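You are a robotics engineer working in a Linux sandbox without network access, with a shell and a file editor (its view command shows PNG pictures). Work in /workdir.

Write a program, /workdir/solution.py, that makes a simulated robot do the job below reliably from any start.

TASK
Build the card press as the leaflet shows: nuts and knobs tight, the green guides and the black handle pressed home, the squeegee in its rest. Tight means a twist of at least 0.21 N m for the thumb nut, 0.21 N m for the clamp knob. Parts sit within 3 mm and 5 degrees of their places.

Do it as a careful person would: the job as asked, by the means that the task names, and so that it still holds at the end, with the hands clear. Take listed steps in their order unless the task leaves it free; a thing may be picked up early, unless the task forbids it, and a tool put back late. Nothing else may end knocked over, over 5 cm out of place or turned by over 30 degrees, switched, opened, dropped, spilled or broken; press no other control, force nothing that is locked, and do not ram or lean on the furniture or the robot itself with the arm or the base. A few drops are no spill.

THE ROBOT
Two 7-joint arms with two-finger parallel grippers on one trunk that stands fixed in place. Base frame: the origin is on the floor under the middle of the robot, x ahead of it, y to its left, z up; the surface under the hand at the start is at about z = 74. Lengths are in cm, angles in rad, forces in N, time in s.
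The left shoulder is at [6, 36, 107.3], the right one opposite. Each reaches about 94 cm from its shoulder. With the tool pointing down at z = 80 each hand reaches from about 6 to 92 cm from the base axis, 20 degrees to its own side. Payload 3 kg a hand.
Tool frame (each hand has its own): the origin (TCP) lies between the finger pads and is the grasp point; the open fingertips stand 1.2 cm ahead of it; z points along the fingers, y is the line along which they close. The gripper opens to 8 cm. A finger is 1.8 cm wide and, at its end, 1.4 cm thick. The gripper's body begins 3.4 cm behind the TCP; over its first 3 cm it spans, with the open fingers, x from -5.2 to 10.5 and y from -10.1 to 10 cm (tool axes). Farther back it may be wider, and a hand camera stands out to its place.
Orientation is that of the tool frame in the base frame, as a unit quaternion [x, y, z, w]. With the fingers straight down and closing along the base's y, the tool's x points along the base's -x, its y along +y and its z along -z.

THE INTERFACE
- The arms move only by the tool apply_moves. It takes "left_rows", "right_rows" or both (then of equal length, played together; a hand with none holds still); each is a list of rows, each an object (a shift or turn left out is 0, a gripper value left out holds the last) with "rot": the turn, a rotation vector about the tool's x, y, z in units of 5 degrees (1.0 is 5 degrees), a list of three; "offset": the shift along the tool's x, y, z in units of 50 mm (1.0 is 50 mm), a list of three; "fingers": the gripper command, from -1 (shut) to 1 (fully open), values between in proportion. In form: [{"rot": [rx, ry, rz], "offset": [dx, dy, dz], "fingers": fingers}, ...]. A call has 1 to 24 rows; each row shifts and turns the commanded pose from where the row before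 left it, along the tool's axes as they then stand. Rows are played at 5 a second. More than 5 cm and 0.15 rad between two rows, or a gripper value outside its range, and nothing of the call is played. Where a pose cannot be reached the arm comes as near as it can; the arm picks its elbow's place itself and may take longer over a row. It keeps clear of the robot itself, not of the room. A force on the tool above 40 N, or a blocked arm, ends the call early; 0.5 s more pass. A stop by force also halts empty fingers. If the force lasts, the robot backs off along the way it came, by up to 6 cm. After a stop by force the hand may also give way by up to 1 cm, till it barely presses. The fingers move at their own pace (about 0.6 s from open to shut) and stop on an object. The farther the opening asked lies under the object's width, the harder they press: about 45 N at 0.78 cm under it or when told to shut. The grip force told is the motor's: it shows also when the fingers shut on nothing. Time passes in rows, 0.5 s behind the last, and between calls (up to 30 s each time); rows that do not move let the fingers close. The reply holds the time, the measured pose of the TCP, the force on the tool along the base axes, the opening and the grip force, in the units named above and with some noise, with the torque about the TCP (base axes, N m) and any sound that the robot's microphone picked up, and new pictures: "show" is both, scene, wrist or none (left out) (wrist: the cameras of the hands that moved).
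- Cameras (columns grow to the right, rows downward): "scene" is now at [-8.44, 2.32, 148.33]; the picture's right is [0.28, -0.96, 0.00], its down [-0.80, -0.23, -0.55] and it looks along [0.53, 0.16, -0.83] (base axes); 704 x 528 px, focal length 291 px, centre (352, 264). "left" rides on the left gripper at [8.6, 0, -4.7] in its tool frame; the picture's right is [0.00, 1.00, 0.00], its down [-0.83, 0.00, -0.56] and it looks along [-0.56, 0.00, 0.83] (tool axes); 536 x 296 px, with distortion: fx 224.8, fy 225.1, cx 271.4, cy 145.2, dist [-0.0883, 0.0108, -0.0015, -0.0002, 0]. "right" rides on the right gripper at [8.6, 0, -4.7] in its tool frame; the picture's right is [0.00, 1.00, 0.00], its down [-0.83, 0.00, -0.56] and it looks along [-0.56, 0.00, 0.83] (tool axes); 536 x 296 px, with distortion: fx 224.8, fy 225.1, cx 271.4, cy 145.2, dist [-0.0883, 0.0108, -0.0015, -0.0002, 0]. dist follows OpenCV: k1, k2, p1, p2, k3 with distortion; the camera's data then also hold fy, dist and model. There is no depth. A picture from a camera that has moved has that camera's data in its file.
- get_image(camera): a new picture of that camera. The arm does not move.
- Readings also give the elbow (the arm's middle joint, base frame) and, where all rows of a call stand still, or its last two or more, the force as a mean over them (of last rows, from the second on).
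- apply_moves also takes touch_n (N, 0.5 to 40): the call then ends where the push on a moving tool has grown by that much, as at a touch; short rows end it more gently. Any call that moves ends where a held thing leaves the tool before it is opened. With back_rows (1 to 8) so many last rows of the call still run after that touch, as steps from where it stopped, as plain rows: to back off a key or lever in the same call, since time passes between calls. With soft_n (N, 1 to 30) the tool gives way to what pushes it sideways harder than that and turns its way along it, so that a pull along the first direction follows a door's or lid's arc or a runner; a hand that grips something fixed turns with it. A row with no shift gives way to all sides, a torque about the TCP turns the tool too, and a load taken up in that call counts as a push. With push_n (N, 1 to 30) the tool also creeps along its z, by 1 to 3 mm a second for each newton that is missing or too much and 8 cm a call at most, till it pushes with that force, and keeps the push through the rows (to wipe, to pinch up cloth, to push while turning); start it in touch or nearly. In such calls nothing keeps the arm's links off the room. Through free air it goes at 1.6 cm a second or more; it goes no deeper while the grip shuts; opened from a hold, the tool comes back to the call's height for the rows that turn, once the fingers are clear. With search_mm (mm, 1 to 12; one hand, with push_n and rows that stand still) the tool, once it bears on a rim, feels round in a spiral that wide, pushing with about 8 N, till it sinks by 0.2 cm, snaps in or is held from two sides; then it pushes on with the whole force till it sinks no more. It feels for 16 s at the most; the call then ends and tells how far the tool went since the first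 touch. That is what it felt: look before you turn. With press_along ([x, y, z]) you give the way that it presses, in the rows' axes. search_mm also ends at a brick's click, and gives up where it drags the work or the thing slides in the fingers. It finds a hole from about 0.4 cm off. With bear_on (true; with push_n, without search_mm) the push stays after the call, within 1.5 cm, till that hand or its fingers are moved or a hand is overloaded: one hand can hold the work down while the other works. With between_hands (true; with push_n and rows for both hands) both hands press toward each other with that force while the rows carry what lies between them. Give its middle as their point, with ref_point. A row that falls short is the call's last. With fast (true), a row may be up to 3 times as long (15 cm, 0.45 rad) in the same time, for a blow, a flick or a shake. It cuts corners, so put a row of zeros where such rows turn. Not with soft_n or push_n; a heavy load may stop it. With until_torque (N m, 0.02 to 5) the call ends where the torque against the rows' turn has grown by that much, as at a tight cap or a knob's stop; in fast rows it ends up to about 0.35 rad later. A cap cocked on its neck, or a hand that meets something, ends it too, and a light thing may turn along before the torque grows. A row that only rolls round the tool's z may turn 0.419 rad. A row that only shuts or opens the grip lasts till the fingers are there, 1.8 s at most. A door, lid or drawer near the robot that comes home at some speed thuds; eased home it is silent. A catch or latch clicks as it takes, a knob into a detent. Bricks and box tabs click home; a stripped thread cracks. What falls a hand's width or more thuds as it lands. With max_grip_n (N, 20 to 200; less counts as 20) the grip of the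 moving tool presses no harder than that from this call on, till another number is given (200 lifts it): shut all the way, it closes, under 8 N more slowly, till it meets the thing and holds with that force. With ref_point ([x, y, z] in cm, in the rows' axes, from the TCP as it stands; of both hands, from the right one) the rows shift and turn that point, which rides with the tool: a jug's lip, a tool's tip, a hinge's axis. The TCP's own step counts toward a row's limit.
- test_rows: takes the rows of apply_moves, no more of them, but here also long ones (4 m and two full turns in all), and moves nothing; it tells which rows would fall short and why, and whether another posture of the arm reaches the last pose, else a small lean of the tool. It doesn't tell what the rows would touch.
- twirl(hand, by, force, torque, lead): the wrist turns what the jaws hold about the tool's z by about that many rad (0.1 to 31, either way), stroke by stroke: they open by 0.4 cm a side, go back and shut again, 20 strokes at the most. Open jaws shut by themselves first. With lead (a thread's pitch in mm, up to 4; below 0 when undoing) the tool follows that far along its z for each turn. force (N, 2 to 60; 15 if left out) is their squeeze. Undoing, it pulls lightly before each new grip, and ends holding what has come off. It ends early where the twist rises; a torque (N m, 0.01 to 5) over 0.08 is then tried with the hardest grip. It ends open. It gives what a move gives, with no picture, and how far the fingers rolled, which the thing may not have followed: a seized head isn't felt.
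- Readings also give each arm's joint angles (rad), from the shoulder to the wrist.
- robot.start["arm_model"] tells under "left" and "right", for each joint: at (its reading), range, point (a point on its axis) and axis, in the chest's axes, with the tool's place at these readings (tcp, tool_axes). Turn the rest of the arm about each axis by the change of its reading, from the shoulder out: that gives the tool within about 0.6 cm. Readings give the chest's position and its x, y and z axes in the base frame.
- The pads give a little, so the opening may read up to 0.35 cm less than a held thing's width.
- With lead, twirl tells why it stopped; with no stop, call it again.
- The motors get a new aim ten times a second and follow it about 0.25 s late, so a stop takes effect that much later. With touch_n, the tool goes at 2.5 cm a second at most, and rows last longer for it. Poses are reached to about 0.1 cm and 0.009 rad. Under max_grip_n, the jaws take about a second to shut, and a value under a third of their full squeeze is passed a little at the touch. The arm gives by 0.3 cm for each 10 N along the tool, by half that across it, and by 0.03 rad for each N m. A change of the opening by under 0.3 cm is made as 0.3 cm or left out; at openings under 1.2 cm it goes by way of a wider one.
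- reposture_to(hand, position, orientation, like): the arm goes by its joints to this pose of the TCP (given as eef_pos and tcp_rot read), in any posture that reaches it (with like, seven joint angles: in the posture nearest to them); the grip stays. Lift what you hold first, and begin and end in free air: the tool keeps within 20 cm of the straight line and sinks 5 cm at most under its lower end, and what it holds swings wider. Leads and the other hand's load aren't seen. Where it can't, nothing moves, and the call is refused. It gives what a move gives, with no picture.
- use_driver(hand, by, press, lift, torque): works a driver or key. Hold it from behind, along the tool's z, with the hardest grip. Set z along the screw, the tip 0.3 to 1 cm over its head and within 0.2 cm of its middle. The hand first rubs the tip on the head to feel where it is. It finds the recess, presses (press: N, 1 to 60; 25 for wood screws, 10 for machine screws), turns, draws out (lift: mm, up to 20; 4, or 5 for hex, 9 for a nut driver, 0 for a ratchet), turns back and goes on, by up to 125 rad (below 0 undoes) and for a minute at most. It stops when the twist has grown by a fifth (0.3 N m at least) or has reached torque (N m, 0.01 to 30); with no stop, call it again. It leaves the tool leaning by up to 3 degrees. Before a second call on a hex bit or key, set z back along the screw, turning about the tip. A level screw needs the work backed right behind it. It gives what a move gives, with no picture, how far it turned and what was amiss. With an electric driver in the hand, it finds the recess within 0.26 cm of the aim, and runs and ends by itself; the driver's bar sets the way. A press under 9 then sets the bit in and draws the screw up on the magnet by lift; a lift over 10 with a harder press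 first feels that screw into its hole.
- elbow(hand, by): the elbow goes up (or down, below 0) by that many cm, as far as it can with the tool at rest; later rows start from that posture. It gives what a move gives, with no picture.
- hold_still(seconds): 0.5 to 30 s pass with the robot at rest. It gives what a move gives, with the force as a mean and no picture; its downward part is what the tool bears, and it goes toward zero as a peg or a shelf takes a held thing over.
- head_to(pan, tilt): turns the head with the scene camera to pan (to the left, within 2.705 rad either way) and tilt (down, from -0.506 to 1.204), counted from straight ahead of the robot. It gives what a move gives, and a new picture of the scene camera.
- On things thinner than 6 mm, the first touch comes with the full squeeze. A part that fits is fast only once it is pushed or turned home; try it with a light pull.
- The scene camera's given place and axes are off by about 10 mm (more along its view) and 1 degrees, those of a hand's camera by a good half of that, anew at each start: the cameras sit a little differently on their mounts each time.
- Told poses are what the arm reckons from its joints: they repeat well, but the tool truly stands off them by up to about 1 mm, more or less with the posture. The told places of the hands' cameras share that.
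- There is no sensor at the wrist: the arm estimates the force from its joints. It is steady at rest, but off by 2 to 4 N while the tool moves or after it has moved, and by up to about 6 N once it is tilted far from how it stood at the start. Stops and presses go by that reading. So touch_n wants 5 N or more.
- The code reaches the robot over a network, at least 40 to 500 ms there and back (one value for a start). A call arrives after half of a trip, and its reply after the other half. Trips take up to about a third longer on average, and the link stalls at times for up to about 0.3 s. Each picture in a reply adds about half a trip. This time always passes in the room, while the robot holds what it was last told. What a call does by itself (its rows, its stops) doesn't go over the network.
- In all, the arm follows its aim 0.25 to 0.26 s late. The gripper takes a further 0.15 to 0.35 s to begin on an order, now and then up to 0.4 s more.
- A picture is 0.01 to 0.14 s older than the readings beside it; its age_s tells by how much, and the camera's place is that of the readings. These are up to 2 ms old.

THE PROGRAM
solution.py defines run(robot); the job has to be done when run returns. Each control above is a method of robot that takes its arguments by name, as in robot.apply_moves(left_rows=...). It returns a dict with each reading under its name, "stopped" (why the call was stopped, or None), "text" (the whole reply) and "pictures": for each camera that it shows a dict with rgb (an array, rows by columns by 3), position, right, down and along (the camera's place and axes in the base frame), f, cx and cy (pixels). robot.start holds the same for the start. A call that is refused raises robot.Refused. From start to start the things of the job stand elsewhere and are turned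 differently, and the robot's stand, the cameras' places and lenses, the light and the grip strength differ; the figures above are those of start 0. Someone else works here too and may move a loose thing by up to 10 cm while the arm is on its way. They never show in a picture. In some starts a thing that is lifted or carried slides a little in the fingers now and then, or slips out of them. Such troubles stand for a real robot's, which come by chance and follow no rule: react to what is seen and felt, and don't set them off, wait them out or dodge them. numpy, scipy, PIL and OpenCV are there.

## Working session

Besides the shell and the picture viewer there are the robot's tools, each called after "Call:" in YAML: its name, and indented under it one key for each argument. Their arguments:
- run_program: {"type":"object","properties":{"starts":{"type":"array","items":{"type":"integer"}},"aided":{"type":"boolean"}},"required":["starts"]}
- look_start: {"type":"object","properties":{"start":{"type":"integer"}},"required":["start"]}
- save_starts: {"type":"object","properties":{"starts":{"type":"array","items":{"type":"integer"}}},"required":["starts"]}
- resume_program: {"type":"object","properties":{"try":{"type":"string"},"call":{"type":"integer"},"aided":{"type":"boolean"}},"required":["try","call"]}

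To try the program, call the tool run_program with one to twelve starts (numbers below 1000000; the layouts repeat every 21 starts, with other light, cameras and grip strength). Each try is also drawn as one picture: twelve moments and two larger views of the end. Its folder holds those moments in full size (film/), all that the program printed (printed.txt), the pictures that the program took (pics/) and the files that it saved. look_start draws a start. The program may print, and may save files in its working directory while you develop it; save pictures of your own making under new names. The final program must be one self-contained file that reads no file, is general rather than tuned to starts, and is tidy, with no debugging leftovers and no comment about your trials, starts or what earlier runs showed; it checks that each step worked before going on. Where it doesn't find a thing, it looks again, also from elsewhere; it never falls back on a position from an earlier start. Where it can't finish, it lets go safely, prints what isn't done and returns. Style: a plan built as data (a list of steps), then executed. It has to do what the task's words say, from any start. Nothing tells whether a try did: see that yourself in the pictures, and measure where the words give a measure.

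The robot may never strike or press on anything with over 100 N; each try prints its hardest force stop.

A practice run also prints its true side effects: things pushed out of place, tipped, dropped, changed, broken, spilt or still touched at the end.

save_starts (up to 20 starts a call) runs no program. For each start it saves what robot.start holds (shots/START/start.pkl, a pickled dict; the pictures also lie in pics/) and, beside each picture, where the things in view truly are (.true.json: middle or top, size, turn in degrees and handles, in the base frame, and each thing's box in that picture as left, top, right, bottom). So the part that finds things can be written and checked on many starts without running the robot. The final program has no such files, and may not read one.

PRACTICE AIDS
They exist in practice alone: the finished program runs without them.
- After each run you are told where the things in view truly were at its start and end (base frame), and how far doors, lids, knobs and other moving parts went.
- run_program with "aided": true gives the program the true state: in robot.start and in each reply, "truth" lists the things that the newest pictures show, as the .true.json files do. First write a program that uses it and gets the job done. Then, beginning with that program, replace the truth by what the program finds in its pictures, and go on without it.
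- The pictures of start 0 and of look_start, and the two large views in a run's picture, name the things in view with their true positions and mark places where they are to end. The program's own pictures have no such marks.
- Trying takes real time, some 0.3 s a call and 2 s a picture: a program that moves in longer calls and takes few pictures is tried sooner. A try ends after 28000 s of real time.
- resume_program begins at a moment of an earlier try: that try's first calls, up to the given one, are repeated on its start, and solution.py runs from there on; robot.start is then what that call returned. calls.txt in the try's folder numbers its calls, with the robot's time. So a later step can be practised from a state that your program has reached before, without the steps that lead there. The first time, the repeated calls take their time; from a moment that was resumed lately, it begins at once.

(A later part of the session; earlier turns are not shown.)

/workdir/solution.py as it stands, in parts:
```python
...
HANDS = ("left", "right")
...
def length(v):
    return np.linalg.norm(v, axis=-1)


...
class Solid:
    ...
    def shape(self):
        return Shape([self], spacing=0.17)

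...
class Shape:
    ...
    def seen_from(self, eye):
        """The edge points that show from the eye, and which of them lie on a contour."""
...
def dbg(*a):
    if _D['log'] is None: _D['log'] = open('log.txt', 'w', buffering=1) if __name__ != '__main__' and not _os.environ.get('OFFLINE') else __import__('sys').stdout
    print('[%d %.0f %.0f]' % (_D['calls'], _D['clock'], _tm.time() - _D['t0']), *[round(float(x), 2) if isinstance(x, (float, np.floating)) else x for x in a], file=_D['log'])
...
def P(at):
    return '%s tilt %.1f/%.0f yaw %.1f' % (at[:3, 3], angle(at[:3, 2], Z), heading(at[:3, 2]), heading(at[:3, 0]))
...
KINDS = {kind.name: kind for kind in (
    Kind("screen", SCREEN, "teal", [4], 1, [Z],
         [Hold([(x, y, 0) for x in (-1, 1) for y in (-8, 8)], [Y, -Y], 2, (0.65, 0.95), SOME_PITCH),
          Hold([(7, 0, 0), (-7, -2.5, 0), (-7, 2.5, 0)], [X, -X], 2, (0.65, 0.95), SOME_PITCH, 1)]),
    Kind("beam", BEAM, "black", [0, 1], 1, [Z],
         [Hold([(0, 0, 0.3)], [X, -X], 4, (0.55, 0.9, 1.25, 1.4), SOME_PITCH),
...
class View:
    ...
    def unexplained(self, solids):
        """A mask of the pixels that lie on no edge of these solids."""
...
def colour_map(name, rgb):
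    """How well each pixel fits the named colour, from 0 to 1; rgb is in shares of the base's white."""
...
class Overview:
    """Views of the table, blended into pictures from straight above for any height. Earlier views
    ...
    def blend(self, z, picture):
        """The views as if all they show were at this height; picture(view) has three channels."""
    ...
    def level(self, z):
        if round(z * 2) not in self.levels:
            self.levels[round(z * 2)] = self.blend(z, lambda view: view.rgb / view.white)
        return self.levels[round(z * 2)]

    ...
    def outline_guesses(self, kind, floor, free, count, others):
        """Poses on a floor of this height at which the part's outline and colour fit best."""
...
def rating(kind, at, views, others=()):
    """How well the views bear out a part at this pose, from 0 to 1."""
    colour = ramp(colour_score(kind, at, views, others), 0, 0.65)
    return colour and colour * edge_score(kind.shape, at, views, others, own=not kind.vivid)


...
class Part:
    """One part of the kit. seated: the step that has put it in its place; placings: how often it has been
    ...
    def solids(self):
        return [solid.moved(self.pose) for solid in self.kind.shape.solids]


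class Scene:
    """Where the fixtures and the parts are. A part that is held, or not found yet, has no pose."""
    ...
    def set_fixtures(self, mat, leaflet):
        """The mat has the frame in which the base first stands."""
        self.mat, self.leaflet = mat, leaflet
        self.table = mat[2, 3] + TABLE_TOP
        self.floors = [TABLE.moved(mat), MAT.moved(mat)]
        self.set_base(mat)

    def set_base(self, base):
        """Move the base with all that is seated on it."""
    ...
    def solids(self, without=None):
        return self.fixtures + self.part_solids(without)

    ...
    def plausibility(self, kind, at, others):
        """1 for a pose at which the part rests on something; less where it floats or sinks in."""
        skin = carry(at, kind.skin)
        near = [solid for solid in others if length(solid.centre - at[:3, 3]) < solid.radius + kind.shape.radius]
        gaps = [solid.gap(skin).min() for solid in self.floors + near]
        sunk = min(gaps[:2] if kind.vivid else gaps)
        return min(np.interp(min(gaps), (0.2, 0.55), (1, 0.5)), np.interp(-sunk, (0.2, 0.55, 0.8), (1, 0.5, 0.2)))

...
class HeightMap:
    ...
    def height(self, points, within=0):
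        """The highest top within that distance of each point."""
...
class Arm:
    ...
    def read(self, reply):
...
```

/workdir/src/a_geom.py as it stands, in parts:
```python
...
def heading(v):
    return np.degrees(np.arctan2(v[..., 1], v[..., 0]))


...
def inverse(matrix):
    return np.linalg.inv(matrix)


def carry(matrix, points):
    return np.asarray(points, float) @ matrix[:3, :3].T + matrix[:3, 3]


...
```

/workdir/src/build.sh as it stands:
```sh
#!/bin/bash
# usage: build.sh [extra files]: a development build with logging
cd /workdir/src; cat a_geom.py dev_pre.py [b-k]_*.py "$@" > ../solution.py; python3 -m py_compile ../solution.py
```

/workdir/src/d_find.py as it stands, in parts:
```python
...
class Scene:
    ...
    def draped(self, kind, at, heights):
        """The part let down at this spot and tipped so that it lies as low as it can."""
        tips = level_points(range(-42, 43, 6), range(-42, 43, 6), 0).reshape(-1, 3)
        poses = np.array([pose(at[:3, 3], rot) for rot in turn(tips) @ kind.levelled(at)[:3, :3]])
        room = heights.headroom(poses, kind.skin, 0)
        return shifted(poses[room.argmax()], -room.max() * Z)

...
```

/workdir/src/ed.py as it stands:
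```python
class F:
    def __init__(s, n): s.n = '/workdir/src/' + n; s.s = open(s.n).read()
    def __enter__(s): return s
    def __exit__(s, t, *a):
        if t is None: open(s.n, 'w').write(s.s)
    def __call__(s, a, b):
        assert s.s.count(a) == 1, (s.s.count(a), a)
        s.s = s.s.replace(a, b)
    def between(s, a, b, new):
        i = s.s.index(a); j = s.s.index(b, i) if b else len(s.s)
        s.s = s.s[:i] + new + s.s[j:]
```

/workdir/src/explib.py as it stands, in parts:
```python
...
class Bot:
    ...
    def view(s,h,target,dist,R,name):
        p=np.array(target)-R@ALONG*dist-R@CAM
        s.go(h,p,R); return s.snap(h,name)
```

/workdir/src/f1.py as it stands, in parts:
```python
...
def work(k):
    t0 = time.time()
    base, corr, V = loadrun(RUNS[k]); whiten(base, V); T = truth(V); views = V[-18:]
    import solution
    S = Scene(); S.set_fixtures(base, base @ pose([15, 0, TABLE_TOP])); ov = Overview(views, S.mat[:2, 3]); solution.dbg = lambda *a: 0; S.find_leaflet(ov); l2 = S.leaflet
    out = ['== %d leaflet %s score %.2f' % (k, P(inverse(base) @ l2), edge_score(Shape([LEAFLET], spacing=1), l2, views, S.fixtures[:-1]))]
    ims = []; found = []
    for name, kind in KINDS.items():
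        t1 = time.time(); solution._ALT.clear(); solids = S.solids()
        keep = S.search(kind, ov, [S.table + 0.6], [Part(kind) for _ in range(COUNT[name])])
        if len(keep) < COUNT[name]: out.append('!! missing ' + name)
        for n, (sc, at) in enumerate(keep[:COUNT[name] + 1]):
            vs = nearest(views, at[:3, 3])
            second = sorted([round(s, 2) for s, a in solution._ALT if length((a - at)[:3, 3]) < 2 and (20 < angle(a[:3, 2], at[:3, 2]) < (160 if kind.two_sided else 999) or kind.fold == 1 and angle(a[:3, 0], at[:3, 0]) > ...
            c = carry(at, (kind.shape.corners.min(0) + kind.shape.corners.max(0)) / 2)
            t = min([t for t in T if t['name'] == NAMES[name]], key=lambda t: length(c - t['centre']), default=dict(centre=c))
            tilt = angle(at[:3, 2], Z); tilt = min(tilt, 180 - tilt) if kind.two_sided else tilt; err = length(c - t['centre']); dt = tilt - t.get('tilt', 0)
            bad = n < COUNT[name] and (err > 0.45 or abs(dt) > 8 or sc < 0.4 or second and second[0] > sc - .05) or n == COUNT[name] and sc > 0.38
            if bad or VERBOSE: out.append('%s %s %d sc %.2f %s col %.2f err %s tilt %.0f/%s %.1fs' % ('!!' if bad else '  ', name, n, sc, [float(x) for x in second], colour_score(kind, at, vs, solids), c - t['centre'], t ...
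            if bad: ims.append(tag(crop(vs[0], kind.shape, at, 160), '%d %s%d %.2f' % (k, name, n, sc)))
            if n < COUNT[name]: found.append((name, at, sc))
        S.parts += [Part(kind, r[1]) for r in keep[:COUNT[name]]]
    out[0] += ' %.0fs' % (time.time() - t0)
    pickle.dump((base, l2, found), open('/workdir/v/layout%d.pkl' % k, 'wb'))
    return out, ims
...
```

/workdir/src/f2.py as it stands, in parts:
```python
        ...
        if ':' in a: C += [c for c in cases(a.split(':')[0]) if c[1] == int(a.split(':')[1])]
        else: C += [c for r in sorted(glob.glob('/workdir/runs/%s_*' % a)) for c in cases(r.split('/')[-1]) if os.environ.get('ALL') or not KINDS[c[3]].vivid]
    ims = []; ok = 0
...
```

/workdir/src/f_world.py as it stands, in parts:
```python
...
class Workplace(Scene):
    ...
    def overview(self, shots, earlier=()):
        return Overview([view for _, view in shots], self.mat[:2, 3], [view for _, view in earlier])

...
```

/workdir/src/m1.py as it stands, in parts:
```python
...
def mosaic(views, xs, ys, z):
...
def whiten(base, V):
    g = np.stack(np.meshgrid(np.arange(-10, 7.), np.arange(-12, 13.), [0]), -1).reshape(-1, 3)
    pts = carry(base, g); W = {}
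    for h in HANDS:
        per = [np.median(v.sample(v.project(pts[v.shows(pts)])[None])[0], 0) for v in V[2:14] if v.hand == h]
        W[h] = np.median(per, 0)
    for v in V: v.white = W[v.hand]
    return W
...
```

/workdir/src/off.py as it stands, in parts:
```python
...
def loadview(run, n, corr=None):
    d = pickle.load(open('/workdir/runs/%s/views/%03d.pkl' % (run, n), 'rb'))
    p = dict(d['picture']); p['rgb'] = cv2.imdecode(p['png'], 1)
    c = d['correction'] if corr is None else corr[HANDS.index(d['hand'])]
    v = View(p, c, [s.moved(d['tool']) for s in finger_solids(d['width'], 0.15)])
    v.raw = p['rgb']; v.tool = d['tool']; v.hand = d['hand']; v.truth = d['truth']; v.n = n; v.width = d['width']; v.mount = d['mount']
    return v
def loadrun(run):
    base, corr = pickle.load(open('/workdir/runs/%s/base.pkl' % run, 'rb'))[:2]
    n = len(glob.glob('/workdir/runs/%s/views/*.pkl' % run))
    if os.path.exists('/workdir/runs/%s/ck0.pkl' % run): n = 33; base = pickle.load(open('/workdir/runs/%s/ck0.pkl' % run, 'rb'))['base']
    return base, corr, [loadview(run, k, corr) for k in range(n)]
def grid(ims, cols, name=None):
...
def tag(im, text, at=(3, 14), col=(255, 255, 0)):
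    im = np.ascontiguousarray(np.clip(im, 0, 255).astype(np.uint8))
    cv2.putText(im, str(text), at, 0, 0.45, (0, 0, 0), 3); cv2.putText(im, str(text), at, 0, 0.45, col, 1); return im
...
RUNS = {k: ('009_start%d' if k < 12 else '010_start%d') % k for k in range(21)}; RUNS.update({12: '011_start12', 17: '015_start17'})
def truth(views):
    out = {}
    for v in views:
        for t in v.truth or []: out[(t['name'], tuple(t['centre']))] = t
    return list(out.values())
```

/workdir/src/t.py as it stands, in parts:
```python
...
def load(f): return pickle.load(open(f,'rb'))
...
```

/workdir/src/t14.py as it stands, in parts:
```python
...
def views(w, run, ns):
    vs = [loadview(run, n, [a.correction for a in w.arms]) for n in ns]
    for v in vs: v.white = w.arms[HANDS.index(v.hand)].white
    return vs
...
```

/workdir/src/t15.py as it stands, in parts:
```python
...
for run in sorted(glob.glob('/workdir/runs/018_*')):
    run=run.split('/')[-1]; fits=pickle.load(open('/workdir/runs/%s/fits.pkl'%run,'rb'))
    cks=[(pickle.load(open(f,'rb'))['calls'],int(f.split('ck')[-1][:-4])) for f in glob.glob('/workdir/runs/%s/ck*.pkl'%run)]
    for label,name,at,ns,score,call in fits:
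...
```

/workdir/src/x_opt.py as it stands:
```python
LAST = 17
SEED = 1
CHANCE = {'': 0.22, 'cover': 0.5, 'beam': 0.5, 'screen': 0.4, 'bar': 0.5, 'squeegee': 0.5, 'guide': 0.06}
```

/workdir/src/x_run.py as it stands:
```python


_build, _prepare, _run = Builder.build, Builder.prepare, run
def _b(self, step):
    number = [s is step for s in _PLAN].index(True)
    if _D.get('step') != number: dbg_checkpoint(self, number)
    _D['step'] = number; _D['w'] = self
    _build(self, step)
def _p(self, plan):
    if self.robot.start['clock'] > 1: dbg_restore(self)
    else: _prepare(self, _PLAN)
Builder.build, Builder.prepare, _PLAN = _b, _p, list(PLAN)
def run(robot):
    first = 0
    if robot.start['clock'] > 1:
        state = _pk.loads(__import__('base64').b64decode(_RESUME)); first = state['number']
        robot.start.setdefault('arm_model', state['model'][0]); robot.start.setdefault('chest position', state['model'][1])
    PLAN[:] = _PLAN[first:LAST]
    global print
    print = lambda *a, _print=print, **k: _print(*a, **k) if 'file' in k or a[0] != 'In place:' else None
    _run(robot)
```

```bash
cd /workdir/src && export OMP_NUM_THREADS=1 OPENBLAS_NUM_THREADS=1; cat m1.py; python3 - <<'E'
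import glob, json, numpy as np
np.set_printoptions(precision=1, suppress=True, linewidth=200)
for k in range(21):
    T={}
    for f in glob.glob('/workdir/shots/%d/**/*.true.json'%k, recursive=True):
        d=json.load(open(f)); d = d if isinstance(d,list) else d.get('things', d)
        for t in d: T.setdefault(t['name'], t)
    if k==0: print(list(T))
    b=[t for n,t in T.items() if 'base' in n or 'press' in n][:1]
    if not b: print(k,'no base', list(T)); continue
    b=b[0]
    print(k, *['%s %s %s/%s;'%(n[:14], np.subtract(t['centre'],b['centre']), t.get('turn', t.get('yaw')), t.get('tilt')) for n,t in T.items() if any(w in n for w in ('squee','rack','holder','stand','mat'))])
E
```

```text
from off import *
import time
def mosaic(views, xs, ys, z):
    cell = xs[1]-xs[0]
    total = np.zeros((len(xs), len(ys), 4), np.float32)
    for view in views:
        rows, cols = (np.flatnonzero(abs(a - c) < 19) for a, c in zip((xs, ys), view.eye + 4*unit(view.pose[:3,2]*[1,1,0])))
        if len(rows) < 8 or len(cols) < 8: continue
        pts = np.stack([*np.meshgrid(xs[rows], ys[cols], indexing='ij'), np.full((len(rows), len(cols)), z)], -1)
        px = view.project(pts)
        free = np.zeros(view.rgb.shape[:2], np.uint8); free[1:-1,1:-1] = 1
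        for s in view.hand_solids: cv2.fillConvexPoly(free, cv2.convexHull(view.project(s.corners).astype(np.int32)), 0)
        wt = np.clip((cv2.distanceTransform(free, cv2.DIST_L2, 3)-3) / 25, 0, 1) ** 2
        w = view.sample(px, wt).clip(0) * np.exp(-(length(pts[..., :2] - view.eye[:2]) / 7) ** 2)
        total[rows[0]:rows[-1]+1, cols[0]:cols[-1]+1] += np.dstack([view.sample(px) / view.white, np.ones(w.shape)]) * w[..., None]
    return total[..., :3] / (total[..., 3:] + 1e-12)
def whiten(base, V):
    g = np.stack(np.meshgrid(np.arange(-10, 7.), np.arange(-12, 13.), [0]), -1).reshape(-1, 3)
    pts = carry(base, g); W = {}
    for h in HANDS:
        per = [np.median(v.sample(v.project(pts[v.shows(pts)])[None])[0], 0) for v in V[2:14] if v.hand == h]
        W[h] = np.median(per, 0)
    for v in V: v.white = W[v.hand]
    return W
if __name__ == '__main__':
  ims = []
  for k in map(int, sys.argv[1:]):
    base, corr, V = loadrun(RUNS[k]); print(k, whiten(base, V))
    t = time.time(); m = mosaic(V[14:], base[0,3] + np.arange(-21, 36, .125), base[1,3] + np.arange(-58, 54, .125), 76); print(time.time() - t)
    ims.append(tag(m[::-1, ::-1] ** .8 * 220, k))
  grid(ims, 2, 'a')
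['bearing block', 'bearing cover', 'hinge beam', 'small screen', 'clamp bar', 'card squeegee', 'thumb nut', 'clamp knob', 'screen guide']
0 no base ['bearing block', 'bearing cover', 'hinge beam', 'small screen', 'clamp bar', 'card squeegee', 'thumb nut', 'clamp knob', 'screen guide']
1 no base ['bearing block', 'bearing cover', 'hinge beam', 'small screen', 'clamp bar', 'card squeegee', 'thumb nut', 'clamp knob', 'screen guide']
2 no base ['bearing block', 'bearing cover', 'hinge beam', 'small screen', 'clamp bar', 'card squeegee', 'thumb nut', 'clamp knob', 'screen guide']
3 no base ['bearing block', 'bearing cover', 'hinge beam', 'small screen', 'clamp bar', 'card squeegee', 'thumb nut', 'clamp knob', 'screen guide']
4 no base ['bearing block', 'bearing cover', 'hinge beam', 'small screen', 'clamp bar', 'card squeegee', 'thumb nut', 'clamp knob', 'screen guide']
5 no base ['bearing block', 'bearing cover', 'hinge beam', 'small screen', 'clamp bar', 'card squeegee', 'thumb nut', 'clamp knob', 'screen guide']
6 no base ['bearing block', 'bearing cover', 'hinge beam', 'small screen', 'clamp bar', 'card squeegee', 'thumb nut', 'clamp knob', 'screen guide']
7 no base ['bearing block', 'bearing cover', 'hinge beam', 'small screen', 'clamp bar', 'card squeegee', 'thumb nut', 'clamp knob', 'screen guide']
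8 no base ['bearing block', 'bearing cover', 'hinge beam', 'small screen', 'clamp bar', 'card squeegee', 'thumb nut', 'clamp knob', 'screen guide']
9 no base ['bearing block', 'bearing cover', 'hinge beam', 'small screen', 'clamp bar', 'card squeegee', 'thumb nut', 'clamp knob', 'screen guide']
10 no base ['bearing block', 'bearing cover', 'hinge beam', 'small screen', 'clamp bar', 'card squeegee', 'thumb nut', 'clamp knob', 'screen guide']
11 no base ['bearing block', 'bearing cover', 'hinge beam', 'small screen', 'clamp bar', 'card squeegee', 'thumb nut', 'clamp knob', 'screen guide']
12 no base ['bearing block', 'bearing cover', 'hinge beam', 'small screen', 'clamp bar', 'card squeegee', 'thumb nut', 'clamp knob', 'screen guide']
13 no base ['bearing block', 'bearing cover', 'hinge beam', 'small screen', 'clamp bar', 'card squeegee', 'thumb nut', 'clamp knob', 'screen guide']
14 no base ['bearing block', 'bearing cover', 'hinge beam', 'small screen', 'clamp bar', 'card squeegee', 'thumb nut', 'clamp knob', 'screen guide']
15 no base ['bearing block', 'bearing cover', 'hinge beam', 'small screen', 'clamp bar', 'card squeegee', 'thumb nut', 'clamp knob', 'screen guide']
16 no base ['bearing block', 'bearing cover', 'hinge beam', 'small screen', 'clamp bar', 'card squeegee', 'thumb nut', 'clamp knob', 'screen guide']
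17 no base ['bearing block', 'bearing cover', 'hinge beam', 'small screen', 'clamp bar', 'card squeegee', 'thumb nut', 'clamp knob', 'screen guide']
18 no base ['bearing block', 'bearing cover', 'hinge beam', 'small screen', 'clamp bar', 'card squeegee', 'thumb nut', 'clamp knob', 'screen guide']
19 no base ['bearing block', 'bearing cover', 'hinge beam', 'small screen', 'clamp bar', 'card squeegee', 'thumb nut', 'clamp knob', 'screen guide']
20 no base ['bearing block', 'bearing cover', 'hinge beam', 'small screen', 'clamp bar', 'card squeegee', 'thumb nut', 'clamp knob', 'screen guide']
```

```bash
cd /workdir/src && export OMP_NUM_THREADS=1 OPENBLAS_NUM_THREADS=1; cat off.py | head -50; cat > t17.py <<'E'
from m1 import *
ims=[]
for k in RUNS:
    base, corr, V = loadrun(RUNS[k]); whiten(base, V); T = truth(V)
    s=[t for t in T if 'squee' in t['name']][0]
    print(k, carry(inverse(base), s['centre']), s.get('turn'), s.get('tilt'), '%.1f'%heading(base[:3,0]))
    m = mosaic(V[-18:], base[0,3] + np.arange(-24, -2, .125), base[1,3] + np.arange(16, 42, .125), 76.2)
    ims.append(tag(m[::-1, ::-1] ** .8 * 220, k))
grid(ims, 7, 'a')
E
python3 t17.py
```

```text
import os, sys, pickle, glob, json
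os.environ['OFFLINE']='1'
sys.path.insert(0,'/workdir')
from solution import *
def loadview(run, n, corr=None):
    d = pickle.load(open('/workdir/runs/%s/views/%03d.pkl' % (run, n), 'rb'))
    p = dict(d['picture']); p['rgb'] = cv2.imdecode(p['png'], 1)
    c = d['correction'] if corr is None else corr[HANDS.index(d['hand'])]
    v = View(p, c, [s.moved(d['tool']) for s in finger_solids(d['width'], 0.15)])
    v.raw = p['rgb']; v.tool = d['tool']; v.hand = d['hand']; v.truth = d['truth']; v.n = n; v.width = d['width']; v.mount = d['mount']
    return v
def loadrun(run):
    base, corr = pickle.load(open('/workdir/runs/%s/base.pkl' % run, 'rb'))[:2]
    n = len(glob.glob('/workdir/runs/%s/views/*.pkl' % run))
    if os.path.exists('/workdir/runs/%s/ck0.pkl' % run): n = 33; base = pickle.load(open('/workdir/runs/%s/ck0.pkl' % run, 'rb'))['base']
    return base, corr, [loadview(run, k, corr) for k in range(n)]
def grid(ims, cols, name=None):
    h = max(i.shape[0] for i in ims); w = max(i.shape[1] for i in ims)
    rows = -(-len(ims) // cols); out = np.zeros((rows * h, cols * w, 3), np.uint8)
    for k, i in enumerate(ims):
        i = np.clip(i, 0, 255).astype(np.uint8)
        if i.ndim == 2: i = np.dstack([i] * 3)
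        out[k // cols * h:k // cols * h + i.shape[0], k % cols * w:k % cols * w + i.shape[1]] = i
    if name: cv2.imwrite('/workdir/v/%s.png' % name, out[..., ::-1])
    return out
def tag(im, text, at=(3, 14), col=(255, 255, 0)):
    im = np.ascontiguousarray(np.clip(im, 0, 255).astype(np.uint8))
    cv2.putText(im, str(text), at, 0, 0.45, (0, 0, 0), 3); cv2.putText(im, str(text), at, 0, 0.45, col, 1); return im
def draw(im, view, shape, at, s=1, col=(255, 0, 255), origin=(0, 0)):
    index, _ = shape.seen_from(carry(inverse(at), view.eye))
    pts = carry(at, shape.points[index]); pts = pts[view.shows(pts)] if len(pts) else pts
    for x, y in (view.project(pts) - origin + 0.5) * s:
        cv2.circle(im, (int(x), int(y)), 0 if s < 3 else 1, col, -1)
    return im
def crop(view, shape, at, size=200, col=(255, 0, 255), more=()):
    px = view.project(carry(at, shape.corners)); c = (px.min(0) + px.max(0)) / 2; r = int(max((px.max(0) - px.min(0)).max() * 0.7, 12))
    o = c.astype(int) - r; s = size / (2 * r)
    im = cv2.warpAffine(view.raw, np.array([[s, 0, (0.5 - o[0]) * s - .5], [0, s, (0.5 - o[1]) * s - .5]]), (size, size), flags=cv2.INTER_CUBIC)
    for sh, a, cl in [(shape, at, col), *more]: draw(im, view, sh, a, s, cl, o)
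    return im
RUNS = {k: ('009_start%d' if k < 12 else '010_start%d') % k for k in range(21)}; RUNS.update({12: '011_start12', 17: '015_start17'})
def truth(views):
    out = {}
    for v in views:
        for t in v.truth or []: out[(t['name'], tuple(t['centre']))] = t
    return list(out.values())
0 [-13.51  28.97   0.91] None 0 -0.1
1 [-15.22  35.66   0.66] None 0 -0.5
2 [-13.56  28.93   0.91] None 0 -0.2
3 [-13.35  29.08   0.9 ] None 0 0.2
4 [-13.64  28.96   0.91] None 0 -0.3
5 [-15.53  28.52   0.72] None 0 -0.1
6 [-13.57  28.96   0.91] None 0 -0.2
7 [-13.34  29.06   0.85] None 0 0.3
8 [-16.36  26.48   0.7 ] None 0 0.1
9 [-13.45  29.     0.94] None 0 -0.0
10 [-13.31  29.07   0.92] None 0 0.3
11 [-13.55  28.96   0.88] None 0 -0.1
12 [-17.9   32.46  -0.07] None 0 0.1
13 [-18.29  20.6   -0.15] None 0 -0.0
14 [-13.46  28.99   0.85] None 0 -0.0
15 [-18.94  22.96  -0.28] None 0 -0.2
16 [-13.48  29.     0.9 ] None 0 -0.0
17 [-13.46  28.99   0.9 ] None 0 0.0
18 [-13.53  29.03   0.89] None 0 -0.1
19 [-13.47  28.97   0.9 ] None 0 0.0
20 [-13.5   29.07   0.86] None 0 0.0/workdir/src/t17.py:8: RuntimeWarning: invalid value encountered in power
  ims.append(tag(m[::-1, ::-1] ** .8 * 220, k))
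/workdir/src/off.py:27: RuntimeWarning: invalid value encountered in cast
  im = np.ascontiguousarray(np.clip(im, 0, 255).astype(np.uint8))
```

View /workdir/v/a.png

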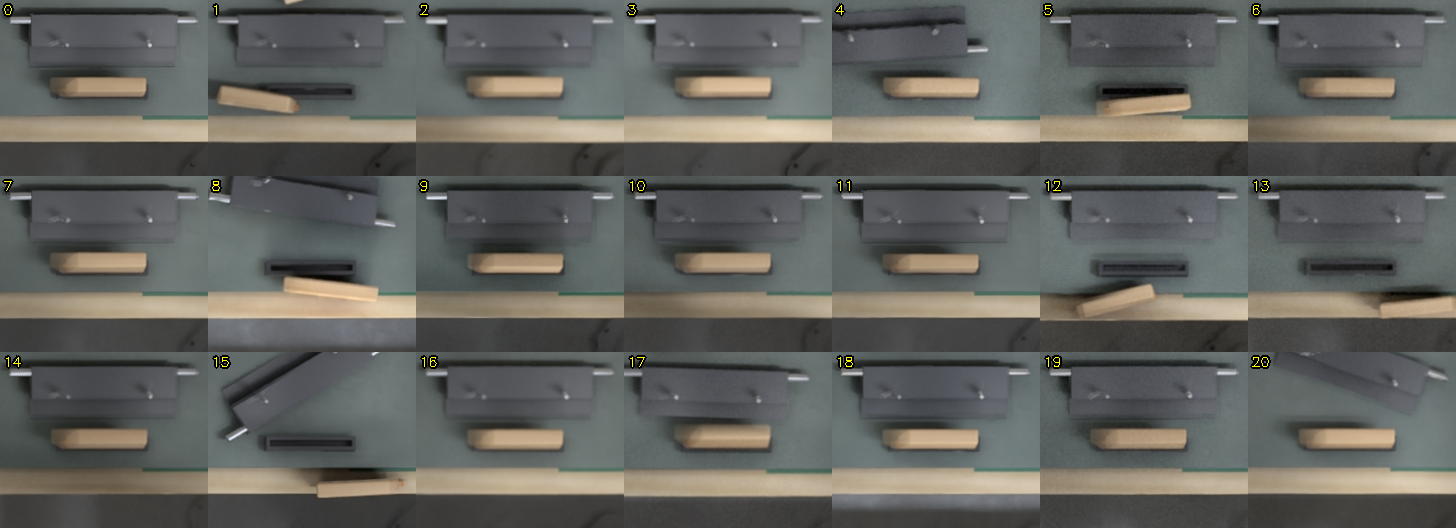

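```bash
cd /workdir/src && export OMP_NUM_THREADS=1 OPENBLAS_NUM_THREADS=1; cat > t18.py <<'E'
from m1 import *
import solution; solution.dbg = lambda *a: 0
def work(k):
    base, corr, V = loadrun(RUNS[k]); whiten(base, V); T = truth(V); views = V[-18:]
    _, l2, found = pickle.load(open('/workdir/v/layout%d.pkl' % k, 'rb'))
    S = Scene(); S.set_fixtures(base, l2); ov = Overview(views, S.mat[:2, 3]); out = '%2d' % k
    for name, word in (('screen','small screen'), ('beam','beam'), ('bar','clamp bar'), ('squeegee','squee'), ('cover','cover'), ('handle','handle')):
        order = list(KINDS); S.parts = [Part(KINDS[n], at) for n, at, sc in found if order.index(n) < order.index(name) and sc > .2]
        heights = S.heights(); kind = KINDS[name]
        g = ov.outline_guesses(kind, S.table + 0.6, lambda tops: heights.height(tops) < tops[..., 2] + 1, 20, S.solids())
        ranks = []
        for t in [t for t in T if word in t['name']]:
            d = [length((carry(a, kind.middle) - t['centre'])[:2]) + 9 * (a[2, 2] < .9) for a in g]
            ranks.append(next((n for n, x in enumerate(d) if x < 1.2), 99))
        out += ' %s %s' % (name, ranks)
    return out
if __name__ == '__main__':
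    from multiprocessing import Pool
    for out in Pool(2).imap(work, list(map(int, sys.argv[1:])) or list(RUNS)): print(out)
E
time python3 t18.py
```

```text
 0 screen [0] beam [0] bar [0] squeegee [0] cover [1, 0] handle []
 1 screen [0] beam [0] bar [0] squeegee [0] cover [0, 1] handle []
 2 screen [0] beam [0] bar [0] squeegee [0] cover [1, 0] handle []
 3 screen [0] beam [0] bar [0] squeegee [0] cover [0, 1] handle []
 4 screen [0] beam [0] bar [0] squeegee [0] cover [0, 1] handle []
 5 screen [0] beam [0] bar [0] squeegee [0] cover [1, 0] handle []
 6 screen [0] beam [0] bar [0] squeegee [0] cover [0, 1] handle []
 7 screen [0] beam [0] bar [0] squeegee [0] cover [0, 1] handle []
 8 screen [0] beam [0] bar [0] squeegee [0] cover [0, 1] handle []
 9 screen [0] beam [0] bar [0] squeegee [0] cover [1, 0] handle []
10 screen [0] beam [0] bar [0] squeegee [0] cover [1, 0] handle []
11 screen [0] beam [0] bar [0] squeegee [0] cover [0, 1] handle []
12 screen [0] beam [0] bar [0] squeegee [0] cover [0, 1] handle []
13 screen [0] beam [0] bar [0] squeegee [0] cover [0, 1] handle []
14 screen [0] beam [0] bar [0] squeegee [0] cover [0, 1] handle []
15 screen [0] beam [0] bar [0] squeegee [0] cover [0, 1] handle []
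16 screen [0] beam [0] bar [0] squeegee [0] cover [1, 0] handle [0]
17 screen [0] beam [0] bar [0] squeegee [14] cover [1, 0] handle []
18 screen [0] beam [0] bar [0] squeegee [0] cover [1, 0] handle []
19 screen [0] beam [0] bar [0] squeegee [0] cover [1, 0] handle []
20 screen [0] beam [0] bar [0] squeegee [0] cover [1, 0] handle []
real	4m8.409s
user	7m49.669s
sys	0m1.238s
```

```bash
cd /workdir/src && export OMP_NUM_THREADS=1 OPENBLAS_NUM_THREADS=1; cat > t19.py <<'E'
from m1 import *
import solution; solution.dbg = lambda *a: 0
ims = []
for k in (17, 5):
    base, corr, V = loadrun(RUNS[k]); whiten(base, V); T = truth(V); views = V[-18:]
    _, l2, found = pickle.load(open('/workdir/v/layout%d.pkl' % k, 'rb'))
    S = Scene(); S.set_fixtures(base, l2); ov = Overview(views, S.mat[:2, 3]); name = 'squeegee'
    order = list(KINDS); S.parts = [Part(KINDS[n], at) for n, at, sc in found if order.index(n) < order.index(name) and sc > .2]
    heights = S.heights(); kind = KINDS[name]; others = S.solids()
    for o in (others, []):
        g = ov.outline_guesses(kind, S.table + 0.6, lambda tops: heights.height(tops) < tops[..., 2] + 1, 6, o)
        print(k, len(o), *[P(inverse(base) @ a) + ';' for a in g[:5]])
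    rest = kind.rests[0]
    top = S.table + .6 + np.median(carry(rest, kind.shape.points[kind.shape.seen_from(500 * rest[2, :3])[0]])[:, 2]); print(top)
    w = np.s_[10:130, 390:520]
    m = ov.blend(top, lambda view: np.dstack([view.unexplained(others)] * 3)) ** 3
    for im in (ov.level(top).clip(0) ** .8 * 220, m * 255, np.dstack([colour_map('wood', ov.level(top))] * 3) * 255):
        ims.append(cv2.resize(im[w][::-1, ::-1], None, fx=3, fy=3))
    print([carry(inverse(base), v.eye).round(0) for v in views[9:15]])
grid(ims, 3, 'a')
E
python3 t19.py
```

```text
17 28 [-15.2  -38.2    2.65] tilt 90.0/-83 yaw 6.6; [-15.2  -28.4    2.65] tilt 90.0/-90 yaw -0.0; [-15.4   26.6    2.65] tilt 90.0/-90 yaw -0.0; [-15.2  -31.6    2.65] tilt 90.0/-90 yaw -0.0; [-15.2  -24.6    2.65] tilt 90.0/-94 yaw -4.1;
17 0 [-13.4  29.    1.2] tilt 0.0/58 yaw -0.0; [-15.2   26.4    2.65] tilt 90.0/-90 yaw -0.0; [-15.2  -38.2    2.65] tilt 90.0/-90 yaw -0.0; [-15.2   30.2    2.65] tilt 90.0/88 yaw 177.9; [-15.2  -33.     2.65] tilt 90.0/-90 yaw -0.0;
80.04873556944207
[array([-21.,  42.,  24.]), array([-5., 42., 24.]), array([11., 42., 24.]), array([11., 26., 24.]), array([-5., 26., 24.]), array([-21.,  26.,  24.])]
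5 28 [-15.67  28.56   1.2 ] tilt 0.0/65 yaw 6.7; [-13.32 -34.43   1.2 ] tilt 0.0/59 yaw 0.1; [-13.32 -32.83   1.2 ] tilt 0.0/59 yaw 0.1; [-14.11 -38.03   2.65] tilt 90.0/-90 yaw 0.1; [-14.33 -31.43   2.65] tilt 90.0/-90 yaw 0.1;
5 0 [-15.47  28.56   1.2 ] tilt 0.0/65 yaw 6.7; [-14.11 -38.23   2.65] tilt 90.0/-90 yaw 0.1; [-14.12 -32.83   2.65] tilt 90.0/-90 yaw 0.1; [-14.14 -23.23   2.65] tilt 90.0/88 yaw 178.1; [-14.13 -31.43   2.65] tilt 90.0/-90 yaw 0.1;
80.03092500102395
[array([-17.,  42.,  24.]), array([-3., 42., 24.]), array([11., 42., 24.]), array([11., 26., 24.]), array([-3., 26., 24.]), array([-17.,  26.,  24.])]
```

View /workdir/v/a.png

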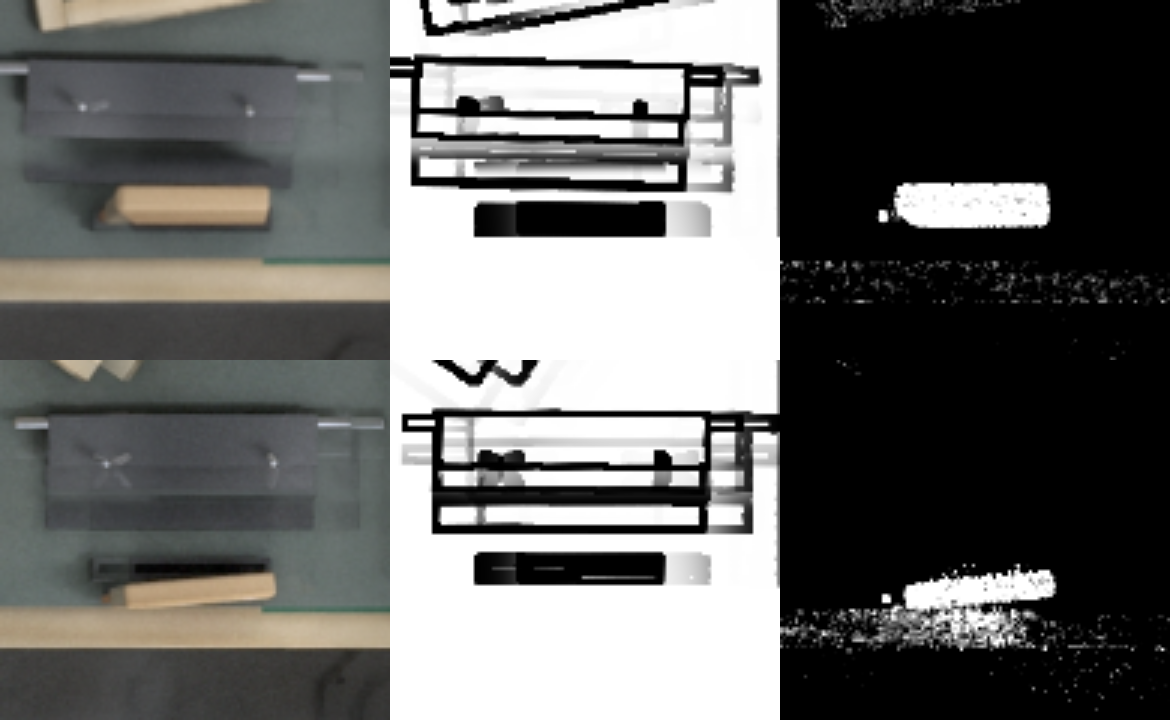

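```bash
cd /workdir/src && export OMP_NUM_THREADS=1 OPENBLAS_NUM_THREADS=1; cat t14.py; cat > t20.py <<'E'
from t14 import *
import solution; solution.dbg = lambda *a: 0
def work(run):
    fits = pickle.load(open('/workdir/runs/%s/fits.pkl' % run, 'rb')); out = []
    cks = [pickle.load(open(f, 'rb')) for f in glob.glob('/workdir/runs/%s/ck*.pkl' % run)]; cks.sort(key=lambda c: c['number'])
    for label, name, at, ns, score, call in fits:
        kind = KINDS[name]; ck = [c for c in cks if c['calls'] < call]
        if label != 'measure' or kind.vivid or not ck or score < 0.36: continue
        ck = ck[-1]; S = Scene(); S.set_fixtures(ck['mat'], ck['leaflet']); S.set_base(ck['base'])
        S.parts = [Part(KINDS[n], p) for n, p, l, s in ck['parts'] if n != name or s]
        V = [loadview(run, n) for n in ns]
        for v in V: v.white = ck['arms'][HANDS.index(v.hand)]['white']
        others = S.solids(); out.append((name, score, rating(kind, at, V, others), S.plausibility(kind, at, others), rating(kind, at, V[-1:], others), run, call))
    return out
if __name__ == '__main__':
    from multiprocessing import Pool
    R = sum(Pool(2).map(work, sorted(os.path.basename(r) for a in sys.argv[1:] for r in glob.glob('/workdir/runs/%s_*' % a))), [])
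    for name in KINDS:
        r = sorted([x for x in R if x[0] == name], key=lambda x: x[2] * x[3])
        if r: print(name, len(r), 'old mean %.2f min %.2f new mean %.2f' % (np.mean([x[1] for x in r]), min(x[1] for x in r), np.mean([x[2] * x[3] for x in r])), *['| %.2f->%.2f*%.2f (%.2f) %s:%d' % x[1:] for x in r[:4]])
E
time python3 t20.py 017 018
```

```text
from off import *
import solution, time, resource, tracemalloc
class Fake:
    def __init__(s, k): s.start = pickle.load(open('/workdir/shots/%d/start.pkl' % k, 'rb'))
def builder(run, step):
    ck = pickle.load(open('/workdir/runs/%s/ck%s.pkl' % (run, step), 'rb'))
    w = Builder(Fake(int(run.split('start')[1]) % 21)); w.set_fixtures(ck['mat'], ck['leaflet']); w.set_base(ck['base'])
    w.parts = [Part(KINDS[n], p, l, s and PLAN[s - 1]) for n, p, l, s in ck['parts']]
    for a, d in zip(w.arms, ck['arms']): a.__dict__.update(d)
    w.ck = ck
    return w
def views(w, run, ns):
    vs = [loadview(run, n, [a.correction for a in w.arms]) for n in ns]
    for v in vs: v.white = w.arms[HANDS.index(v.hand)].white
    return vs
if __name__ == '__main__':
    print(resource.getrusage(0).ru_maxrss / 1e3)
    w = builder('018_start9', 4)
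    at = [f for f in pickle.load(open('/workdir/runs/018_start9/fits.pkl', 'rb')) if f[5] == 542][0][2]
    t = time.time(); tracemalloc.start(); print(rough_grasp(w.arms, KINDS['cover'], at, w.heights())[0], time.time() - t, tracemalloc.get_traced_memory()[1] / 1e6, resource.getrusage(0).ru_maxrss / 1e3, len(FINGER_POINTS), len(PALM_POINTS))
    for n, k in KINDS.items():
        tracemalloc.reset_peak(); t = time.time(); h = Handling(w, k, w.base @ [s for s in PLAN if s.name == n][0].place, w.heights()); h.first_grasp(pose([45, -10, 78]), w.heights())
        print(n, len(k.grasps) * len(k.symmetries), '%.1fs %.0fMB' % (time.time() - t, tracemalloc.get_traced_memory()[1] / 1e6))
screen 73 old mean 0.76 min 0.56 new mean 0.71 | 0.56->0.49*1.00 (0.55) 018_start7:827 | 0.59->0.54*1.00 (0.54) 018_start4:728 | 0.59->0.55*1.00 (0.53) 018_start4:711 | 0.58->0.58*1.00 (0.55) 018_start4:643
beam 91 old mean 0.63 min 0.48 new mean 0.61 | 0.48->0.45*1.00 (0.43) 018_start2:179 | 0.50->0.47*1.00 (0.57) 018_start2:181 | 0.52->0.49*1.00 (0.47) 017_start13:119 | 0.53->0.49*1.00 (0.52) 017_start16:117
bar 73 old mean 0.73 min 0.38 new mean 0.68 | 0.38->0.36*1.00 (0.34) 018_start7:896 | 0.42->0.41*1.00 (0.43) 018_start7:902 | 0.55->0.48*1.00 (0.49) 017_start1:491 | 0.57->0.52*1.00 (0.56) 018_start5:858
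squeegee 60 old mean 0.60 min 0.45 new mean 0.62 | 0.45->0.45*1.00 (0.34) 017_start14:687 | 0.49->0.46*1.00 (0.68) 017_start14:689 | 0.50->0.46*1.00 (0.66) 017_start14:669 | 0.48->0.48*1.00 (0.39) 017_start14:667
cover 190 old mean 0.67 min 0.36 new mean 0.63 | 0.36->0.02*1.00 (0.02) 018_start9:417 | 0.38->0.03*1.00 (0.01) 018_start9:421 | 0.42->0.09*1.00 (0.02) 017_start12:228 | 0.39->0.55*0.20 (0.00) 018_start9:309
handle 85 old mean 0.65 min 0.36 new mean 0.67 | 0.52->0.48*1.00 (0.51) 018_start7:1125 | 0.52->0.49*1.00 (0.47) 018_start7:1123 | 0.41->0.52*1.00 (0.57) 017_start1:605 | 0.48->0.53*1.00 (0.37) 017_start14:620
real	1m16.011s
user	2m16.416s
sys	0m7.405s
```

```bash
cd /workdir/src && export OMP_NUM_THREADS=1 OPENBLAS_NUM_THREADS=1; python3 - <<'E'
from ed import F
with F('d_find.py') as r:
    r('''                guesses += [[guess, self.draped(kind, guess, heights)]
                            for guess in overview.outline_guesses(kind, floor, uncovered, count + 2, others)]
''','''                outlines = [guess for known in (others, [])
                            for guess in overview.outline_guesses(kind, floor, uncovered, count + 2, known)]
                guesses += [[guess, self.draped(kind, guess, heights)] for number, guess in enumerate(outlines)
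                            if not any(np.allclose(guess, other, atol=0.25) for other in outlines[:number])]
''')
    r('''    def outline_guesses(self, kind, floor, free, count, others):
        """Poses on a floor of this height at which the part's outline and colour fit best."""''','''    def outline_guesses(self, kind, floor, free, count, known):
        """Poses on a floor of this height at which the part's outline and colour fit best, leaving the
        edges of some known solids aside."""''')
    r("np.dstack([view.unexplained(others)] * 3)", "np.dstack([view.unexplained(known)] * 3)")
E
./build.sh x_run.py x_opt.py; time python3 f1.py 17 5 1 2 2>&1 | cut -c1-200
```

```text
== 17 leaflet [22.79 -0.41 -2.9 ] tilt 0.0/114 yaw -2.2 score 0.47 72s
== 5 leaflet [22.13 -0.89 -2.9 ] tilt 0.0/-108 yaw 7.0 score 0.53 70s
== 1 leaflet [22.55  2.05 -2.9 ] tilt 0.0/-109 yaw 4.3 score 0.46 76s
!! guide 3 sc 0.39 [0.21] col 0.94 err [ 0.07 -0.03  0.05] tilt 96/96 3.0s
== 2 leaflet [24.42 -2.03 -2.9 ] tilt 0.0/-153 yaw -2.3 score 0.41 80s
real	2m32.597s
user	4m54.421s
sys	0m0.945s
```

```bash
cd /workdir/src && cat > final.sh <<'E'
#!/bin/bash
# the build without any logging
cd /workdir/src; cat a_geom.py [b-k]_*.py | grep -vE '^\s*dbg(_[a-z]+)?\(' > ${1:-../solution.py}; python3 -m py_compile ${1:-../solution.py}
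E
chmod +x final.sh; ./final.sh /tmp/final.py; wc /tmp/final.py; grep -n "dbg\|P(" /tmp/final.py; awk 'length>120 {print FILENAME":"NR": "length}' /tmp/final.py; python3 -m pyflakes /tmp/final.py 2>&1 | head; python3 - <<'E'
import ast, re, collections
src=open('/tmp/final.py').read(); t=ast.parse(src)
stores=collections.Counter(); loads=collections.Counter()
for n in ast.walk(t):
    if isinstance(n, ast.Attribute): (stores if isinstance(n.ctx, ast.Store) else loads)[n.attr]+=1
    elif isinstance(n, ast.Name): (stores if isinstance(n.ctx, ast.Store) else loads)[n.id]+=1
    elif isinstance(n,(ast.FunctionDef, ast.ClassDef)): stores[n.name]+=1
    elif isinstance(n, ast.arg): stores[n.arg]+=1
print([k for k in stores if not loads[k]])
for f in ast.walk(t):
    if isinstance(f, ast.FunctionDef):
        s={n.id for n in ast.walk(f) if isinstance(n,ast.Name) and isinstance(n.ctx,ast.Store)}|{a.arg for a in f.args.args}
        l={n.id for n in ast.walk(f) if isinstance(n,ast.Name) and isinstance(n.ctx,ast.Load)}
        u=s-l-{'_','self'}
        if u: print(f.name,u)
E
```

```text
  1989  12057 100293 /tmp/final.py
/tmp/final.py:824: 122
/tmp/final.py:1239: 122
/tmp/final.py:1569: 129
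/tmp/final.py:1783: 123
python3.13: No module named pyflakes
['PAD', '__post_init__', 'lay', 'press', 'screw', '_', 'torque', 'squeeze']
lay {'step'}
```

```bash
cd /workdir/src && python3 - <<'E'
import ast, collections
src=open('/tmp/final.py').read(); t=ast.parse(src)
stores=collections.Counter(); loads=collections.Counter()
for n in ast.walk(t):
    if isinstance(n, ast.Attribute): (stores if isinstance(n.ctx, ast.Store) else loads)[n.attr]+=1
print([k for k in stores if not loads[k]])
E
for n in 824 1239 1569 1783; do sed -n ${n}p /tmp/final.py; done; grep -n "contour\|soft_n\|\.text\b" /tmp/final.py | cut -c1-170
```

```text
['contour', 'force', 'torque', 'squeeze']
    shades = [colour_map(kind.colour, view.sample(view.project(points)[None])[0] / view.white)[view.shows(points, others)]
            way[:, 2, 3] += ndimage.uniform_filter1d(ndimage.maximum_filter1d(rise, 9, mode="nearest"), 7, mode="nearest")
    costs[:, allowed] = pose_cost(arms, tools[allowed].reshape(-1, 4, 4), widths, heights).reshape(len(arms), -1, tools.shape[1])
        if length(change[:3]) > 0.4 or length(change[3:]) > 8 or rating(kind, part.pose, [view], self.solids(part)) < 0.18:
223:        """The edge points that show from the eye, and which of them lie on a contour."""
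225:        contour = (facing[:, 0] > 0) != (facing[:, 1] > 0)
226:        index = np.flatnonzero(contour | self.sharp & (facing.min(1) > 0.12))
229:        return index, contour[index]
559:        index, contour = shape.seen_from(carry(inverse(at), view.eye))
562:        self.index, self.contour = index[shown], contour[shown]
1110:        self.stopped, self.text = reply["stopped"] or "", reply["text"]
1111:        self.snaps += bool(re.search("heard:.*snap", self.text))
1140:            if self.stopped or astray or "push_n" in options or "soft_n" in options:
```

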